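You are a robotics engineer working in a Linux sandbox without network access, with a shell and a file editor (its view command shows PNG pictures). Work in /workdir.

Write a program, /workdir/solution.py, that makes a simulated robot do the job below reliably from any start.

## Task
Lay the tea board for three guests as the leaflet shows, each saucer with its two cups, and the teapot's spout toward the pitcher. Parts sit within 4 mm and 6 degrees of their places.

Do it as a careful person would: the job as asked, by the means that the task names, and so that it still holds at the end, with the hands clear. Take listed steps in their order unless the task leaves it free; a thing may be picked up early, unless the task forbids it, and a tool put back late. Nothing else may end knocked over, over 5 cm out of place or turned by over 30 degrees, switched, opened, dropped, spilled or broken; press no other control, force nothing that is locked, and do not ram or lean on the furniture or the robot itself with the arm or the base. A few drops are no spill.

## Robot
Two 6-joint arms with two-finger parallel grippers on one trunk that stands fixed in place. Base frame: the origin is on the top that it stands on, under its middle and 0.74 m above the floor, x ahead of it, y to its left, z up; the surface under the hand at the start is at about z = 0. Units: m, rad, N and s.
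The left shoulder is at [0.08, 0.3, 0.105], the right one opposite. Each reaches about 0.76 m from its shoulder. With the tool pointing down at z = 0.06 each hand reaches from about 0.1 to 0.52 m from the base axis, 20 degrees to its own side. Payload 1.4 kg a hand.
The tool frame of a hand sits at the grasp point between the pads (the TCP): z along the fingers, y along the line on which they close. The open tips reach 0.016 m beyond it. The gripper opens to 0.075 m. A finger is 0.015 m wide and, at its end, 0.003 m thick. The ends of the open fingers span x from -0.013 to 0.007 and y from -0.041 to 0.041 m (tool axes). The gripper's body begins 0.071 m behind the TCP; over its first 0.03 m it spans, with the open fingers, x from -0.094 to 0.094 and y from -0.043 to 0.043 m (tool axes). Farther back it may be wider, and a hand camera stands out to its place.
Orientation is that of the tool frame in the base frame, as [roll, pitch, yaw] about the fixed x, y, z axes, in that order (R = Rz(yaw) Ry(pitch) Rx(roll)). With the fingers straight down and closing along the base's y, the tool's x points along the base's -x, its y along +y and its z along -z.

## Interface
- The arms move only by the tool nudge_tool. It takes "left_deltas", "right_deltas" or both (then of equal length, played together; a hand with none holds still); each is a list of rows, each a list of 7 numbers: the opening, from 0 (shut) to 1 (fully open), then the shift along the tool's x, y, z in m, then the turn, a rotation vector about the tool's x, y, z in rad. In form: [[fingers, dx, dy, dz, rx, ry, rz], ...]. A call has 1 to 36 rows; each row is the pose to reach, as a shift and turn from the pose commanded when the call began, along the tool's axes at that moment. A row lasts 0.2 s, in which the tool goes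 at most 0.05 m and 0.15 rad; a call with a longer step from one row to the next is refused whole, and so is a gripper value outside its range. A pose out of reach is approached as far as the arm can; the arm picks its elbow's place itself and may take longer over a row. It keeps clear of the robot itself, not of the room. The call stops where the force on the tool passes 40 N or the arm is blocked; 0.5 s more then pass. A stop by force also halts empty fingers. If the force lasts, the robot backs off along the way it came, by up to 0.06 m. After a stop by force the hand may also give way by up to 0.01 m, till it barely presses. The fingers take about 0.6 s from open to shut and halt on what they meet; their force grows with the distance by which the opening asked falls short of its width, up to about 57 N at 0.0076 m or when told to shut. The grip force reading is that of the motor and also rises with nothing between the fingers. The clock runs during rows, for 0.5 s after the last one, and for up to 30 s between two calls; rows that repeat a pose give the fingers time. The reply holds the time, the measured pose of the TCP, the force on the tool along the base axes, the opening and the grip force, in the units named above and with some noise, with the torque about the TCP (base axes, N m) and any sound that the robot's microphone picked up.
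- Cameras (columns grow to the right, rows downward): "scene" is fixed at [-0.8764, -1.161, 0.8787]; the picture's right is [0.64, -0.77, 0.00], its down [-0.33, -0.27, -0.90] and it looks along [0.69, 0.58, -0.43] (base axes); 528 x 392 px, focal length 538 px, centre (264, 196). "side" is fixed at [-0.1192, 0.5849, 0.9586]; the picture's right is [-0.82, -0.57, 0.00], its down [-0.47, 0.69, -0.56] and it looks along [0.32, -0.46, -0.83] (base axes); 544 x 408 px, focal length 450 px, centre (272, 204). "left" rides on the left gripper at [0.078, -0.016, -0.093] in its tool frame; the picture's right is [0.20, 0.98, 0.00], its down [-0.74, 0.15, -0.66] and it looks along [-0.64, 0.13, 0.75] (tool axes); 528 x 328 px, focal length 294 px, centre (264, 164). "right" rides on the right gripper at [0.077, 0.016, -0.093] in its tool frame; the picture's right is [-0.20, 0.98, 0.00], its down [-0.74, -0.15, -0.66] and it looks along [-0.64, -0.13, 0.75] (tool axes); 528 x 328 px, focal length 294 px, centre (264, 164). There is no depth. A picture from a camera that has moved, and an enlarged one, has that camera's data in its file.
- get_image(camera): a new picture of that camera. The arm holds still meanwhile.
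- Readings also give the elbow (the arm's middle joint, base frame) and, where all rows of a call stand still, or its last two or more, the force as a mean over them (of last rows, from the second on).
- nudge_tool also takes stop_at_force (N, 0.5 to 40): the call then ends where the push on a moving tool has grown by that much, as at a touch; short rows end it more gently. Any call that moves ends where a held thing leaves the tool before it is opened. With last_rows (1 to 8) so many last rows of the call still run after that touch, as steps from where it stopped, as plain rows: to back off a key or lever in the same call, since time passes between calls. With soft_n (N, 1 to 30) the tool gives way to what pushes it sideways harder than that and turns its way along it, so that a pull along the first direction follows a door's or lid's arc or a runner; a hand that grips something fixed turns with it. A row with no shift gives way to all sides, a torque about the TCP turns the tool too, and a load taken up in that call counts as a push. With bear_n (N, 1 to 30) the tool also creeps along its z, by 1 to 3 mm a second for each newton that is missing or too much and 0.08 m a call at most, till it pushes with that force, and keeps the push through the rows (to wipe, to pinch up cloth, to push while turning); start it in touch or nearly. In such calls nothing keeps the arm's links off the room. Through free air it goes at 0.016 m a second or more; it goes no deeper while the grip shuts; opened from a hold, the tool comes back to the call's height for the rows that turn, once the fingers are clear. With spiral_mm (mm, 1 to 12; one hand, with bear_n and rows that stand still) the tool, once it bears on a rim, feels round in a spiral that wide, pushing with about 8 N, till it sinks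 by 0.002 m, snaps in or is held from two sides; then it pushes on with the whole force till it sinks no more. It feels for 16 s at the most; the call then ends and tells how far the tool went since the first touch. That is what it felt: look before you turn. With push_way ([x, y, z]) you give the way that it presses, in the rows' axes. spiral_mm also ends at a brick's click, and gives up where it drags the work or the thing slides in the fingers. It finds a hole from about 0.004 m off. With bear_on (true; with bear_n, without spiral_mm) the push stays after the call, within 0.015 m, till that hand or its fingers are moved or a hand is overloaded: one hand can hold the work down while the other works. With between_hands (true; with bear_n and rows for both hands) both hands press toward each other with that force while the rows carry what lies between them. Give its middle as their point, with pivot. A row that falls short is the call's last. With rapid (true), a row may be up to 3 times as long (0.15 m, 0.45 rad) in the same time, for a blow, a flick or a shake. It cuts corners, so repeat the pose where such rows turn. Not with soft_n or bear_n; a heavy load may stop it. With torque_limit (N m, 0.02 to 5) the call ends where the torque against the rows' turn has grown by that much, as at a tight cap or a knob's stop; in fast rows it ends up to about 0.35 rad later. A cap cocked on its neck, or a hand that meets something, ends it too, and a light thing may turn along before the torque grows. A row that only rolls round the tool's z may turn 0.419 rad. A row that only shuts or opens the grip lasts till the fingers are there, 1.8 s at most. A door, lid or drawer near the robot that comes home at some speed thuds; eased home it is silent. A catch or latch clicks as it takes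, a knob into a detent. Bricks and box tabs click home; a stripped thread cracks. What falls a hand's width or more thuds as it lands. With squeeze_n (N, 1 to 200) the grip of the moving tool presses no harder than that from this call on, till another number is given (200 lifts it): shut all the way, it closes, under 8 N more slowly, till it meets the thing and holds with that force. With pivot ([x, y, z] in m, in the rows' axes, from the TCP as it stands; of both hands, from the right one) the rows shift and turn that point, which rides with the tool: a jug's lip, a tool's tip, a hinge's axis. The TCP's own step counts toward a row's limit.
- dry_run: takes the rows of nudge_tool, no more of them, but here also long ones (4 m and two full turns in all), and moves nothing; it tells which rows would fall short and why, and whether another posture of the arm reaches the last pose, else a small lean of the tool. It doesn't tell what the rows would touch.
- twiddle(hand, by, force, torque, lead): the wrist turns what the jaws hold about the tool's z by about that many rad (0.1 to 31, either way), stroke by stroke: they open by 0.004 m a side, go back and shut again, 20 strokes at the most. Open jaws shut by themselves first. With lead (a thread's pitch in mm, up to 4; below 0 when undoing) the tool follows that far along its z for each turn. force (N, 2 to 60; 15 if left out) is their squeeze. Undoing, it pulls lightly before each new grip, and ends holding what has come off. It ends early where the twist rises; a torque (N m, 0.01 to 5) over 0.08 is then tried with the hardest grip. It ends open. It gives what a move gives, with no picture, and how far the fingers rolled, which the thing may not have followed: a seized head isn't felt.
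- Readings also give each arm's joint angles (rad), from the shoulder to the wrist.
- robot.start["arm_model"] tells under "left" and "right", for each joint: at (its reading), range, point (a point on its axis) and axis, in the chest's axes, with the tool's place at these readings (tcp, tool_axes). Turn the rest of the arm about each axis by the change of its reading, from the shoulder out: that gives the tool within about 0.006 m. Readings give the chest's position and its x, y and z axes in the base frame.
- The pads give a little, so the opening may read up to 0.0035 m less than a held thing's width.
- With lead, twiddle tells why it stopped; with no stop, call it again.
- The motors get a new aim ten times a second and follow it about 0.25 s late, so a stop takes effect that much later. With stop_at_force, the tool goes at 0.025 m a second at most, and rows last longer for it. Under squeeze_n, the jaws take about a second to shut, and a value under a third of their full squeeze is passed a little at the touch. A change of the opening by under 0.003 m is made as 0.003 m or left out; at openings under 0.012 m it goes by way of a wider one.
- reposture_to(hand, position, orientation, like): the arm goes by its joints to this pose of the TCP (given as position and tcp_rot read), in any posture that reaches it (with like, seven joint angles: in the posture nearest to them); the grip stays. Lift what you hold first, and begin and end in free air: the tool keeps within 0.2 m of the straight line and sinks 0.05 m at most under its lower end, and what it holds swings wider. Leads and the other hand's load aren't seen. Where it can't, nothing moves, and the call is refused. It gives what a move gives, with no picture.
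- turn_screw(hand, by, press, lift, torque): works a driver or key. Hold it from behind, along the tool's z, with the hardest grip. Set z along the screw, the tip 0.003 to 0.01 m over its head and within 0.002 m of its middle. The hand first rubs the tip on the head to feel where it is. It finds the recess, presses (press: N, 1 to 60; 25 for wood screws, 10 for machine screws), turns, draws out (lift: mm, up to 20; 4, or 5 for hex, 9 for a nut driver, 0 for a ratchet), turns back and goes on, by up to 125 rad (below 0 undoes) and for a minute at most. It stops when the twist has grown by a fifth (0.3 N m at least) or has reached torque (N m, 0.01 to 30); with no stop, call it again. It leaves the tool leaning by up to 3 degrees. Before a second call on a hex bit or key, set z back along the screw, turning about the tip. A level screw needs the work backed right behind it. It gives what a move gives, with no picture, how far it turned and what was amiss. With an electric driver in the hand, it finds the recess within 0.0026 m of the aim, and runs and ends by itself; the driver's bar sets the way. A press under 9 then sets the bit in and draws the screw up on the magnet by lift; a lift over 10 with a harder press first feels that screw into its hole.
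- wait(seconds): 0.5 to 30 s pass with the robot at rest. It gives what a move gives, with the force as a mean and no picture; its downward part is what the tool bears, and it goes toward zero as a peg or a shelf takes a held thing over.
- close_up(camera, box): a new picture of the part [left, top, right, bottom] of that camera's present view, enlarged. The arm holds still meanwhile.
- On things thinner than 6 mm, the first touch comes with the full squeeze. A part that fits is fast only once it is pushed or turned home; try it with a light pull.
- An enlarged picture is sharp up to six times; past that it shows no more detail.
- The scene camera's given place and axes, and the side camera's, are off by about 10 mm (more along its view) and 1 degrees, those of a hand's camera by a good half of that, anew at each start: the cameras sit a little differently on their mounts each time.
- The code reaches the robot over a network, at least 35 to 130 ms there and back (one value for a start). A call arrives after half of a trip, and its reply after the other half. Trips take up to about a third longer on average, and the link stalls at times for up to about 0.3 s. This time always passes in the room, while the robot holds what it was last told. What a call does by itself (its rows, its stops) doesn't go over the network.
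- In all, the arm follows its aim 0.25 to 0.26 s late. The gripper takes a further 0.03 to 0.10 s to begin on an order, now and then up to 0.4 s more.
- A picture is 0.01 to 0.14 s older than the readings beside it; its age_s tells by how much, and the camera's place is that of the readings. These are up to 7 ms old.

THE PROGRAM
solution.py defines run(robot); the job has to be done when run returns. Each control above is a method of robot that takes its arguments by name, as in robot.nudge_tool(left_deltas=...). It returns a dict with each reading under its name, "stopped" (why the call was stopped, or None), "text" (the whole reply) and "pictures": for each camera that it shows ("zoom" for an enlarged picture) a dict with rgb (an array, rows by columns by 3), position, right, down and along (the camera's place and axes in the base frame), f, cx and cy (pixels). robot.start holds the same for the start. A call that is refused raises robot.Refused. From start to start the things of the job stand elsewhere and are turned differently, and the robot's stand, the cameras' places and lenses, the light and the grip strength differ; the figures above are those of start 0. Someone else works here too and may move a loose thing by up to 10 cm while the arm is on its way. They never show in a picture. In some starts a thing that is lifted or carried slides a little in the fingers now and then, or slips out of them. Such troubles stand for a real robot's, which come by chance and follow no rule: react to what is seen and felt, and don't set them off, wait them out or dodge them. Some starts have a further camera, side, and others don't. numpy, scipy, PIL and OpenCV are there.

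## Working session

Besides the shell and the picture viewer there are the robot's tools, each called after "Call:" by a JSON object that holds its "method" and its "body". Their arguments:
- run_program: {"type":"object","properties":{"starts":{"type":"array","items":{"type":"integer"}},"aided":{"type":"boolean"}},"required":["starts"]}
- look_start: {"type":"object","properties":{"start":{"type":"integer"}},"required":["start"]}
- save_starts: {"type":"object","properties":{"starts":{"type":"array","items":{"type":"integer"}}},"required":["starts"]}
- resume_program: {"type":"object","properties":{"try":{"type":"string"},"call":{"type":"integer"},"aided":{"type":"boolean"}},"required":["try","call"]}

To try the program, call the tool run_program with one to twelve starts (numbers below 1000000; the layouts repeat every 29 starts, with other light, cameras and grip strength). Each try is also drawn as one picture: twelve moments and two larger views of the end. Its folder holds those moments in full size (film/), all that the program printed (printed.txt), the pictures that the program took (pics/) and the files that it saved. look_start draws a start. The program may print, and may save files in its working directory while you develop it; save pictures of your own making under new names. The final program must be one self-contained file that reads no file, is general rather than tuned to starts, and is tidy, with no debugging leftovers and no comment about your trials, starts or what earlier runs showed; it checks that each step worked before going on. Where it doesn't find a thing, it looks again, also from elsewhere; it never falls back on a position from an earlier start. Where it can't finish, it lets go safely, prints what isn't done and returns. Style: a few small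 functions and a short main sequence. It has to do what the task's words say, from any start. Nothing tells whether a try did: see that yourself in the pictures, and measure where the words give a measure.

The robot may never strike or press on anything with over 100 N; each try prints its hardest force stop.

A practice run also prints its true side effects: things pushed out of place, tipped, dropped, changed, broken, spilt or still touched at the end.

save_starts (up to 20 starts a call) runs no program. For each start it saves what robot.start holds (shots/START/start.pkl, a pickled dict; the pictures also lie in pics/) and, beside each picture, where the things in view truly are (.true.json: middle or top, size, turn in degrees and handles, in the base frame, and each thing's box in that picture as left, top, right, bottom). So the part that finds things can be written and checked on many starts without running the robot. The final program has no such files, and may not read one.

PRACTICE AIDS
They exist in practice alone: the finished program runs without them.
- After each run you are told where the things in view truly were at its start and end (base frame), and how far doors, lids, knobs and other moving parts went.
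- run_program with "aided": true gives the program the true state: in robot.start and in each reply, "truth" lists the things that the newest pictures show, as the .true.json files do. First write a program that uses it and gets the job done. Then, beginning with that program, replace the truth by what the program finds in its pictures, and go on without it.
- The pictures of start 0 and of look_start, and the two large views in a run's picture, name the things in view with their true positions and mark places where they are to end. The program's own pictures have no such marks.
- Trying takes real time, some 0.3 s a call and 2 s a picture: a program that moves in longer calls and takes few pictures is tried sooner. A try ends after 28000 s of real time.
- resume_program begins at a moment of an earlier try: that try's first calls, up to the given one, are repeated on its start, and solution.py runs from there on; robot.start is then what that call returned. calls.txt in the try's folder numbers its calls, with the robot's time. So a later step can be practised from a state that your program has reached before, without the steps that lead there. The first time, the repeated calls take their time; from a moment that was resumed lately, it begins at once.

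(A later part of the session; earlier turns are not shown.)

Call:
{"method": "run_program", "body": {"starts": [2,4,5,7,9,11,18,19,20,21], "aided": true}}

```text
start 2: the program ran to its end; ended at 1429 s after 1043 calls; force stops 0; side effects: none; picture: runs/031_start2/film.png
truly, at the start (base frame, m): drip pan middle [0.144, -0.135, 0.015], turned -8.0 degrees; bamboo grate middle [0.369, -0.164, 0.009], turned -94.0 degrees; clay teapot middle [0.463, -0.182, 0.031], turned -82.0 degrees; teapot infuser middle [0.669, -0.2, 0.024], turned -128.0 degrees; clay lid middle [0.23, -0.399, 0.016], turned -66.0 degrees; sharing pitcher middle [0.553, -0.124, 0.033], turned -79.0 degrees; copper strainer middle [0.411, -0.334, 0.01], turned -142.0 degrees; tool block middle [0.268, -0.226, 0.025], turned -41.0 degrees; bamboo scoop middle [0.542, 0.17, 0.006], turned -2.0 degrees; pot brush middle [0.542, 0.017, 0.006], turned 170.0 degrees; green oblong saucer middle [0.176, 0.178, 0.008], turned 112.0 degrees; green tasting cup middle [0.457, 0.386, 0.015], turned -27.0 degrees; green aroma cup middle [0.38, 0.399, 0.025], turned 38.0 degrees; white oblong saucer middle [0.117, 0.425, 0.008], turned 7.0 degrees; white tasting cup middle [0.322, 0.487, 0.015], turned 143.0 degrees; white aroma cup middle [0.279, 0.392, 0.025], turned -84.0 degrees
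truly, at the end (base frame, m): drip pan middle [0.417, 0.126, 0.023], turned 90.0 degrees; bamboo grate middle [0.418, 0.125, 0.041], turned -90.0 degrees; clay teapot middle [0.419, 0.124, 0.076], turned -92.0 degrees; teapot infuser middle [0.419, 0.126, 0.092], turned -103.0 degrees; clay lid middle [0.42, 0.126, 0.125], turned -38.0 degrees; sharing pitcher middle [0.418, -0.018, 0.053], turned -89.0 degrees; copper strainer middle [0.417, -0.019, 0.089], turned -83.0 degrees; tool block middle [0.417, 0.24, 0.039], turned 91.0 degrees; bamboo scoop middle [0.435, 0.24, 0.093], turned -90.0 degrees; pot brush middle [0.399, 0.239, 0.089], turned -90.0 degrees; green oblong saucer middle [0.316, 0.212, 0.029], turned -90.0 degrees; green tasting cup middle [0.315, 0.19, 0.046], turned -148.0 degrees; green aroma cup middle [0.316, 0.24, 0.056], turned 2.0 degrees; white oblong saucer middle [0.315, 0.1, 0.029], turned -90.0 degrees; white tasting cup middle [0.316, 0.078, 0.046], turned -8.0 degrees; white aroma cup middle [0.314, 0.128, 0.056], turned -145.0 degrees
The tea board is laid.

start 4: the program ran to its end; ended at 894 s after 669 calls; force stops 0; side effects: none; picture: runs/031_start4/film.png
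truly, at the start (base frame, m): drip pan middle [0.175, -0.189, 0.015], turned -101.0 degrees; bamboo grate middle [0.343, -0.046, 0.009], turned 52.0 degrees; clay teapot middle [0.466, 0.0, 0.031], turned -86.0 degrees; teapot infuser middle [0.122, 0.039, 0.024], turned -11.0 degrees; clay lid middle [0.194, 0.211, 0.016], turned 142.0 degrees; sharing pitcher middle [0.608, 0.044, 0.033], turned 166.0 degrees; copper strainer middle [0.461, -0.178, 0.01], turned -13.0 degrees; tool block middle [0.326, -0.208, 0.025], turned -84.0 degrees; bamboo scoop middle [0.513, 0.41, 0.006], turned -4.0 degrees; pot brush middle [0.507, 0.197, 0.006], turned -175.0 degrees; green oblong saucer middle [0.329, 0.533, 0.008], turned -176.0 degrees; green tasting cup middle [0.441, 0.608, 0.015], turned -169.0 degrees; green aroma cup middle [0.549, 0.655, 0.025], turned -60.0 degrees; white oblong saucer middle [0.334, 0.715, 0.008], turned -165.0 degrees; white tasting cup middle [0.468, 0.54, 0.015], turned -95.0 degrees; white aroma cup middle [0.31, 0.799, 0.025], turned 44.0 degrees
truly, at the end (base frame, m): drip pan middle [0.416, 0.325, 0.023], turned 90.0 degrees; bamboo grate middle [0.417, 0.324, 0.041], turned -90.0 degrees; clay teapot middle [0.416, 0.321, 0.076], turned -91.0 degrees; teapot infuser middle [0.417, 0.323, 0.092], turned -161.0 degrees; clay lid middle [0.417, 0.323, 0.125], turned -99.0 degrees; sharing pitcher middle [0.417, 0.182, 0.053], turned -89.0 degrees; copper strainer middle [0.416, 0.183, 0.089], turned 49.0 degrees; tool block middle [0.417, 0.44, 0.039], turned -90.0 degrees; bamboo scoop middle [0.435, 0.439, 0.093], turned -90.0 degrees; pot brush middle [0.399, 0.44, 0.089], turned -91.0 degrees; green oblong saucer middle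 [0.315, 0.413, 0.029], turned -91.0 degrees; green tasting cup middle [0.314, 0.39, 0.046], turned -80.0 degrees; green aroma cup middle [0.316, 0.441, 0.056], turned -60.0 degrees; white oblong saucer middle [0.314, 0.3, 0.029], turned -90.0 degrees; white tasting cup middle [0.314, 0.277, 0.046], turned 174.0 degrees; white aroma cup middle [0.316, 0.328, 0.056], turned 14.0 degrees
The tea board is laid.

start 5: the program ran to its end; ended at 1310 s after 845 calls; force stops 0; side effects: none; picture: runs/031_start5/film.png
truly, at the start (base frame, m): drip pan middle [0.162, 0.045, 0.015], turned -80.0 degrees; bamboo grate middle [0.157, -0.123, 0.009], turned -39.0 degrees; clay teapot middle [0.469, -0.195, 0.031], turned -96.0 degrees; teapot infuser middle [0.439, -0.333, 0.024], turned 75.0 degrees; clay lid middle [0.299, -0.17, 0.016], turned 154.0 degrees; sharing pitcher middle [0.634, -0.162, 0.033], turned -20.0 degrees; copper strainer middle [0.321, -0.312, 0.01], turned 55.0 degrees; tool block middle [0.307, -0.414, 0.025], turned -136.0 degrees; bamboo scoop middle [0.507, 0.181, 0.006], turned -4.0 degrees; pot brush middle [0.503, -0.033, 0.006], turned -177.0 degrees; green oblong saucer middle [0.218, 0.263, 0.008], turned -95.0 degrees; green tasting cup middle [0.355, 0.486, 0.015], turned 83.0 degrees; green aroma cup middle [0.515, 0.297, 0.025], turned 98.0 degrees; white oblong saucer middle [0.653, 0.482, 0.008], turned 71.0 degrees; white tasting cup middle [0.155, 0.368, 0.015], turned -131.0 degrees; white aroma cup middle [0.433, 0.411, 0.025], turned -178.0 degrees
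truly, at the end (base frame, m): drip pan middle [0.416, 0.125, 0.023], turned -90.0 degrees; bamboo grate middle [0.417, 0.126, 0.041], turned -90.0 degrees; clay teapot middle [0.417, 0.125, 0.076], turned -90.0 degrees; teapot infuser middle [0.417, 0.127, 0.092], turned 106.0 degrees; clay lid middle [0.417, 0.127, 0.125], turned 155.0 degrees; sharing pitcher middle [0.417, -0.019, 0.053], turned -88.0 degrees; copper strainer middle [0.418, -0.018, 0.089], turned 86.0 degrees; tool block middle [0.418, 0.24, 0.039], turned 89.0 degrees; bamboo scoop middle [0.436, 0.24, 0.093], turned -92.0 degrees; pot brush middle [0.4, 0.241, 0.089], turned -91.0 degrees; green oblong saucer middle [0.316, 0.214, 0.029], turned -90.0 degrees; green tasting cup middle [0.316, 0.191, 0.046], turned -7.0 degrees; green aroma cup middle [0.316, 0.241, 0.056], turned 98.0 degrees; white oblong saucer middle [0.316, 0.099, 0.029], turned -90.0 degrees; white tasting cup middle [0.316, 0.076, 0.046], turned -72.0 degrees; white aroma cup middle [0.317, 0.126, 0.056], turned 122.0 degrees
The tea board is laid.

start 7: the program ran to its end; ended at 993 s after 727 calls; force stops 0; side effects: none; picture: runs/031_start7/film.png
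truly, at the start (base frame, m): drip pan middle [0.17, -0.486, 0.015], turned -165.0 degrees; bamboo grate middle [0.335, -0.491, 0.009], turned 50.0 degrees; clay teapot middle [0.46, -0.506, 0.031], turned -87.0 degrees; teapot infuser middle [0.286, -0.698, 0.024], turned 30.0 degrees; clay lid middle [0.59, -0.589, 0.016], turned 107.0 degrees; sharing pitcher middle [0.545, -0.415, 0.033], turned -90.0 degrees; copper strainer middle [0.661, -0.469, 0.01], turned 163.0 degrees; tool block middle [0.382, -0.726, 0.025], turned -83.0 degrees; bamboo scoop middle [0.514, -0.042, 0.006], turned 6.0 degrees; pot brush middle [0.534, -0.28, 0.006], turned -159.0 degrees; green oblong saucer middle [0.33, 0.15, 0.008], turned -46.0 degrees; green tasting cup middle [0.457, 0.278, 0.015], turned 164.0 degrees; green aroma cup middle [0.344, 0.291, 0.025], turned 29.0 degrees; white oblong saucer middle [0.447, 0.11, 0.008], turned -114.0 degrees; white tasting cup middle [0.103, 0.007, 0.015], turned -67.0 degrees; white aroma cup middle [0.53, 0.25, 0.025], turned -87.0 degrees
truly, at the end (base frame, m): drip pan middle [0.418, -0.175, 0.023], turned -90.0 degrees; bamboo grate middle [0.418, -0.176, 0.041], turned 90.0 degrees; clay teapot middle [0.419, -0.178, 0.076], turned -91.0 degrees; teapot infuser middle [0.42, -0.176, 0.092], turned 62.0 degrees; clay lid middle [0.42, -0.176, 0.125], turned 106.0 degrees; sharing pitcher middle [0.416, -0.318, 0.053], turned -89.0 degrees; copper strainer middle [0.417, -0.319, 0.089], turned 162.0 degrees; tool block middle [0.418, -0.06, 0.039], turned -91.0 degrees; bamboo scoop middle [0.435, -0.061, 0.093], turned -91.0 degrees; pot brush middle [0.4, -0.06, 0.089], turned -91.0 degrees; green oblong saucer middle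 [0.315, -0.088, 0.029], turned -90.0 degrees; green tasting cup middle [0.315, -0.111, 0.046], turned 73.0 degrees; green aroma cup middle [0.317, -0.061, 0.056], turned -8.0 degrees; white oblong saucer middle [0.316, -0.2, 0.029], turned -90.0 degrees; white tasting cup middle [0.316, -0.222, 0.046], turned -159.0 degrees; white aroma cup middle [0.317, -0.173, 0.056], turned 157.0 degrees
The tea board is laid.

start 9: the program ran to its end; ended at 951 s after 692 calls; force stops 0; side effects: none; picture: runs/031_start9/film.png
truly, at the start (base frame, m): drip pan middle [0.123, 0.144, 0.015], turned 54.0 degrees; bamboo grate middle [0.29, -0.072, 0.009], turned -100.0 degrees; clay teapot middle [0.463, -0.089, 0.031], turned -87.0 degrees; teapot infuser middle [0.377, -0.236, 0.024], turned 105.0 degrees; clay lid middle [0.448, -0.34, 0.016], turned -151.0 degrees; sharing pitcher middle [0.548, -0.016, 0.033], turned -90.0 degrees; copper strainer middle [0.695, -0.147, 0.01], turned 131.0 degrees; tool block middle [0.173, 0.001, 0.025], turned -123.0 degrees; bamboo scoop middle [0.552, 0.299, 0.006], turned 3.0 degrees; pot brush middle [0.541, 0.125, 0.006], turned -165.0 degrees; green oblong saucer middle [0.389, 0.543, 0.008], turned 92.0 degrees; green tasting cup middle [0.631, 0.461, 0.015], turned 19.0 degrees; green aroma cup middle [0.122, 0.633, 0.025], turned 176.0 degrees; white oblong saucer middle [0.518, 0.433, 0.008], turned 172.0 degrees; white tasting cup middle [0.232, 0.502, 0.015], turned -108.0 degrees; white aroma cup middle [0.511, 0.651, 0.025], turned -127.0 degrees
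truly, at the end (base frame, m): drip pan middle [0.417, 0.224, 0.023], turned 90.0 degrees; bamboo grate middle [0.417, 0.224, 0.041], turned -91.0 degrees; clay teapot middle [0.418, 0.223, 0.076], turned -90.0 degrees; teapot infuser middle [0.418, 0.225, 0.092], turned 162.0 degrees; clay lid middle [0.419, 0.226, 0.125], turned -121.0 degrees; sharing pitcher middle [0.417, 0.081, 0.053], turned -90.0 degrees; copper strainer middle [0.418, 0.081, 0.089], turned -173.0 degrees; tool block middle [0.416, 0.34, 0.039], turned -90.0 degrees; bamboo scoop middle [0.434, 0.34, 0.093], turned -90.0 degrees; pot brush middle [0.398, 0.341, 0.089], turned -90.0 degrees; green oblong saucer middle [0.314, 0.312, 0.029], turned -90.0 degrees; green tasting cup middle [0.314, 0.29, 0.046], turned 75.0 degrees; green aroma cup middle [0.315, 0.339, 0.056], turned 85.0 degrees; white oblong saucer middle [0.315, 0.201, 0.029], turned -90.0 degrees; white tasting cup middle [0.315, 0.178, 0.046], turned -167.0 degrees; white aroma cup middle [0.316, 0.227, 0.056], turned 170.0 degrees
The tea board is laid.

start 11: the program ran to its end; ended at 1410 s after 554 calls; force stops 0; side effects: none; picture: runs/031_start11/film.png
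truly, at the start (base frame, m): drip pan middle [0.165, -0.429, 0.015], turned 68.0 degrees; bamboo grate middle [0.163, -0.251, 0.009], turned 91.0 degrees; clay teapot middle [0.462, -0.724, 0.031], turned -75.0 degrees; teapot infuser middle [0.248, -0.602, 0.024], turned -72.0 degrees; clay lid middle [0.524, -0.433, 0.016], turned -79.0 degrees; sharing pitcher middle [0.72, -0.533, 0.033], turned 104.0 degrees; copper strainer middle [0.607, -0.561, 0.01], turned -23.0 degrees; tool block middle [0.364, -0.514, 0.025], turned -128.0 degrees; bamboo scoop middle [0.549, -0.127, 0.006], turned 15.0 degrees; pot brush middle [0.501, -0.304, 0.006], turned -180.0 degrees; green oblong saucer middle [0.195, 0.022, 0.008], turned -147.0 degrees; green tasting cup middle [0.445, 0.034, 0.015], turned -83.0 degrees; green aroma cup middle [0.354, 0.221, 0.025], turned 117.0 degrees; white oblong saucer middle [0.624, 0.09, 0.008], turned -55.0 degrees; white tasting cup middle [0.124, 0.158, 0.015], turned 159.0 degrees; white aroma cup middle [0.528, 0.287, 0.025], turned 11.0 degrees
truly, at the end (base frame, m): drip pan middle [0.417, -0.175, 0.023], turned -90.0 degrees; bamboo grate middle [0.418, -0.176, 0.041], turned 90.0 degrees; clay teapot middle [0.418, -0.179, 0.076], turned -90.0 degrees; teapot infuser middle [0.419, -0.177, 0.092], turned -15.0 degrees; clay lid middle [0.419, -0.178, 0.125], turned -20.0 degrees; sharing pitcher middle [0.72, -0.533, 0.033], turned 104.0 degrees; copper strainer middle [0.607, -0.561, 0.01], turned -23.0 degrees; tool block middle [0.364, -0.514, 0.025], turned -128.0 degrees; bamboo scoop middle [0.549, -0.127, 0.006], turned 15.0 degrees; pot brush middle [0.501, -0.304, 0.006], turned -180.0 degrees; green oblong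 saucer middle [0.195, 0.022, 0.008], turned -147.0 degrees; green tasting cup middle [0.445, 0.034, 0.015], turned -83.0 degrees; green aroma cup middle [0.354, 0.221, 0.025], turned 117.0 degrees; white oblong saucer middle [0.624, 0.09, 0.008], turned -55.0 degrees; white tasting cup middle [0.124, 0.158, 0.015], turned 159.0 degrees; white aroma cup middle [0.528, 0.287, 0.025], turned 11.0 degrees
Stopped: the pitcher is not to be seen
Not in place: pitcher, strainer, block, scoop, brush, green saucer, white saucer, blue saucer, green aroma cup, white aroma cup, blue aroma cup, green tasting cup, white tasting cup, blue tasting cup

start 18: the program ran to its end; ended at 1029 s after 387 calls; force stops 0; side effects: none; picture: runs/031_start18/film.png
truly, at the start (base frame, m): drip pan middle [0.009, -0.154, 0.015], turned -146.0 degrees; bamboo grate middle [0.233, -0.242, 0.009], turned 18.0 degrees; clay teapot middle [0.45, -0.239, 0.031], turned -83.0 degrees; teapot infuser middle [0.325, -0.455, 0.024], turned -97.0 degrees; clay lid middle [0.229, -0.406, 0.016], turned 88.0 degrees; sharing pitcher middle [0.613, -0.245, 0.033], turned 100.0 degrees; copper strainer middle [0.591, -0.395, 0.01], turned -123.0 degrees; tool block middle [0.402, -0.374, 0.025], turned -129.0 degrees; bamboo scoop middle [0.472, 0.115, 0.006], turned -4.0 degrees; pot brush middle [0.482, -0.081, 0.006], turned 176.0 degrees; green oblong saucer middle [0.148, 0.046, 0.008], turned -81.0 degrees; green tasting cup middle [0.537, 0.338, 0.015], turned 164.0 degrees; green aroma cup middle [0.409, 0.467, 0.025], turned 80.0 degrees; white oblong saucer middle [0.429, 0.327, 0.008], turned -129.0 degrees; white tasting cup middle [0.162, 0.509, 0.015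], turned 28.0 degrees; white aroma cup middle [0.506, 0.457, 0.025], turned 179.0 degrees
truly, at the end (base frame, m): drip pan middle [0.367, 0.075, 0.023], turned -91.0 degrees; bamboo grate middle [0.368, 0.076, 0.041], turned 89.0 degrees; clay teapot middle [0.369, 0.074, 0.076], turned -90.0 degrees; teapot infuser middle [0.312, -0.38, 0.024], turned -85.0 degrees; clay lid middle [0.214, -0.41, 0.016], turned 88.0 degrees; sharing pitcher middle [0.613, -0.245, 0.033], turned 100.0 degrees; copper strainer middle [0.591, -0.395, 0.01], turned -123.0 degrees; tool block middle [0.222, -0.187, 0.025], turned -135.0 degrees; bamboo scoop middle [0.472, 0.115, 0.006], turned -4.0 degrees; pot brush middle [0.482, -0.081, 0.006], turned 176.0 degrees; green oblong saucer middle [0.148, 0.046, 0.008], turned -81.0 degrees; green tasting cup middle [0.537, 0.338, 0.015], turned 164.0 degrees; green aroma cup middle [0.409, 0.467, 0.025], turned 80.0 degrees; white oblong saucer middle [0.429, 0.327, 0.008], turned -129.0 degrees; white tasting cup middle [0.162, 0.509, 0.015], turned 28.0 degrees; white aroma cup middle [0.506, 0.457, 0.025], turned 179.0 degrees
Stopped: gave up: no hand can take the infuser
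Not in place: infuser, lid, pitcher, strainer, block, scoop, brush, green saucer, white saucer, blue saucer, green aroma cup, white aroma cup, blue aroma cup, green tasting cup, white tasting cup, blue tasting cup

start 19: the program ran to its end; ended at 944 s after 705 calls; force stops 0; side effects: none; picture: runs/031_start19/film.png
truly, at the start (base frame, m): drip pan middle [0.276, -0.174, 0.015], turned -98.0 degrees; bamboo grate middle [0.361, -0.177, 0.009], turned -89.0 degrees; clay teapot middle [0.457, -0.212, 0.031], turned 92.0 degrees; teapot infuser middle [0.086, -0.145, 0.024], turned 111.0 degrees; clay lid middle [0.269, -0.419, 0.016], turned 158.0 degrees; sharing pitcher middle [0.59, -0.248, 0.033], turned -148.0 degrees; copper strainer middle [0.349, -0.322, 0.01], turned 133.0 degrees; tool block middle [0.169, 0.036, 0.025], turned 3.0 degrees; bamboo scoop middle [0.527, 0.128, 0.006], turned -12.0 degrees; pot brush middle [0.524, -0.058, 0.006], turned 176.0 degrees; green oblong saucer middle [0.24, 0.341, 0.008], turned 166.0 degrees; green tasting cup middle [0.602, 0.389, 0.015], turned -156.0 degrees; green aroma cup middle [0.168, 0.181, 0.025], turned 84.0 degrees; white oblong saucer middle [0.438, 0.365, 0.008], turned -152.0 degrees; white tasting cup middle [0.214, 0.433, 0.015], turned -154.0 degrees; white aroma cup middle [0.362, 0.491, 0.025], turned 29.0 degrees
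truly, at the end (base frame, m): drip pan middle [0.417, 0.124, 0.023], turned -90.0 degrees; bamboo grate middle [0.416, 0.123, 0.041], turned -90.0 degrees; clay teapot middle [0.418, 0.121, 0.076], turned -90.0 degrees; teapot infuser middle [0.418, 0.122, 0.092], turned -157.0 degrees; clay lid middle [0.418, 0.122, 0.125], turned -171.0 degrees; sharing pitcher middle [0.417, -0.019, 0.053], turned -90.0 degrees; copper strainer middle [0.418, -0.019, 0.089], turned -168.0 degrees; tool block middle [0.418, 0.24, 0.039], turned 89.0 degrees; bamboo scoop middle [0.436, 0.24, 0.093], turned -92.0 degrees; pot brush middle [0.399, 0.24, 0.089], turned -91.0 degrees; green oblong saucer middle [0.316, 0.212, 0.029], turned -90.0 degrees; green tasting cup middle [0.316, 0.19, 0.046], turned 113.0 degrees; green aroma cup middle [0.317, 0.24, 0.056], turned -7.0 degrees; white oblong saucer middle [0.316, 0.099, 0.029], turned -90.0 degrees; white tasting cup middle [0.316, 0.076, 0.046], turned 115.0 degrees; white aroma cup middle [0.316, 0.127, 0.056], turned -32.0 degrees
The tea board is laid.

start 20: the program ran to its end; ended at 1399 s after 941 calls; force stops 0; side effects: none; picture: runs/031_start20/film.png
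truly, at the start (base frame, m): drip pan middle [0.158, -0.048, 0.015], turned 148.0 degrees; bamboo grate middle [0.321, -0.215, 0.009], turned -96.0 degrees; clay teapot middle [0.453, -0.17, 0.031], turned -85.0 degrees; teapot infuser middle [0.546, -0.39, 0.024], turned -138.0 degrees; clay lid middle [0.241, -0.403, 0.016], turned 173.0 degrees; sharing pitcher middle [0.453, -0.326, 0.033], turned -56.0 degrees; copper strainer middle [0.584, -0.23, 0.01], turned 50.0 degrees; tool block middle [0.126, -0.189, 0.025], turned 75.0 degrees; bamboo scoop middle [0.516, 0.19, 0.006], turned -8.0 degrees; pot brush middle [0.513, 0.031, 0.006], turned -169.0 degrees; green oblong saucer middle [0.346, 0.388, 0.008], turned 74.0 degrees; green tasting cup middle [0.57, 0.315, 0.015], turned -135.0 degrees; green aroma cup middle [0.16, 0.403, 0.025], turned -53.0 degrees; white oblong saucer middle [0.099, 0.162, 0.008], turned 21.0 degrees; white tasting cup middle [0.461, 0.52, 0.015], turned -69.0 degrees; white aroma cup middle [0.329, 0.534, 0.025], turned 73.0 degrees
truly, at the end (base frame, m): drip pan middle [0.417, 0.125, 0.023], turned 89.0 degrees; bamboo grate middle [0.418, 0.125, 0.041], turned -91.0 degrees; clay teapot middle [0.419, 0.123, 0.076], turned -91.0 degrees; teapot infuser middle [0.42, 0.124, 0.092], turned -86.0 degrees; clay lid middle [0.42, 0.124, 0.125], turned -39.0 degrees; sharing pitcher middle [0.418, -0.018, 0.053], turned -91.0 degrees; copper strainer middle [0.418, -0.019, 0.089], turned 49.0 degrees; tool block middle [0.416, 0.24, 0.039], turned 92.0 degrees; bamboo scoop middle [0.435, 0.24, 0.093], turned -90.0 degrees; pot brush middle [0.399, 0.24, 0.089], turned -88.0 degrees; green oblong saucer middle [0.315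, 0.214, 0.029], turned -90.0 degrees; green tasting cup middle [0.314, 0.192, 0.046], turned 165.0 degrees; green aroma cup middle [0.314, 0.24, 0.056], turned -18.0 degrees; white oblong saucer middle [0.315, 0.1, 0.029], turned -91.0 degrees; white tasting cup middle [0.314, 0.078, 0.046], turned -162.0 degrees; white aroma cup middle [0.314, 0.126, 0.056], turned -18.0 degrees
The tea board is laid.

start 21: the program ran to its end; ended at 942 s after 725 calls; force stops 0; side effects: none; picture: runs/031_start21/film.png
truly, at the start (base frame, m): drip pan middle [0.098, -0.091, 0.015], turned 170.0 degrees; bamboo grate middle [0.138, 0.145, 0.009], turned 115.0 degrees; clay teapot middle [0.495, -0.088, 0.031], turned -79.0 degrees; teapot infuser middle [0.39, -0.261, 0.024], turned 179.0 degrees; clay lid middle [0.259, -0.068, 0.016], turned 142.0 degrees; sharing pitcher middle [0.559, -0.261, 0.033], turned 147.0 degrees; copper strainer middle [0.374, -0.092, 0.01], turned 87.0 degrees; tool block middle [0.241, -0.215, 0.025], turned 60.0 degrees; bamboo scoop middle [0.536, 0.274, 0.006], turned 5.0 degrees; pot brush middle [0.513, 0.098, 0.006], turned 175.0 degrees; green oblong saucer middle [0.513, 0.487, 0.008], turned -103.0 degrees; green tasting cup middle [0.424, 0.602, 0.015], turned -164.0 degrees; green aroma cup middle [0.24, 0.549, 0.025], turned 159.0 degrees; white oblong saucer middle [0.606, 0.534, 0.008], turned 82.0 degrees; white tasting cup middle [0.172, 0.543, 0.015], turned -74.0 degrees; white aroma cup middle [0.318, 0.586, 0.025], turned 59.0 degrees
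truly, at the end (base frame, m): drip pan middle [0.417, 0.224, 0.023], turned -90.0 degrees; bamboo grate middle [0.418, 0.224, 0.041], turned -90.0 degrees; clay teapot middle [0.418, 0.221, 0.076], turned -90.0 degrees; teapot infuser middle [0.418, 0.222, 0.092], turned -92.0 degrees; clay lid middle [0.417, 0.221, 0.125], turned -99.0 degrees; sharing pitcher middle [0.417, 0.082, 0.053], turned -90.0 degrees; copper strainer middle [0.417, 0.081, 0.089], turned 147.0 degrees; tool block middle [0.416, 0.34, 0.039], turned 89.0 degrees; bamboo scoop middle [0.435, 0.34, 0.093], turned -91.0 degrees; pot brush middle [0.398, 0.341, 0.089], turned -91.0 degrees; green oblong saucer middle [0.316, 0.313, 0.029], turned -90.0 degrees; green tasting cup middle [0.316, 0.29, 0.046], turned 46.0 degrees; green aroma cup middle [0.317, 0.34, 0.056], turned 129.0 degrees; white oblong saucer middle [0.315, 0.199, 0.029], turned -90.0 degrees; white tasting cup middle [0.315, 0.176, 0.046], turned 106.0 degrees; white aroma cup middle [0.316, 0.226, 0.056], turned -31.0 degrees
The tea board is laid.
```

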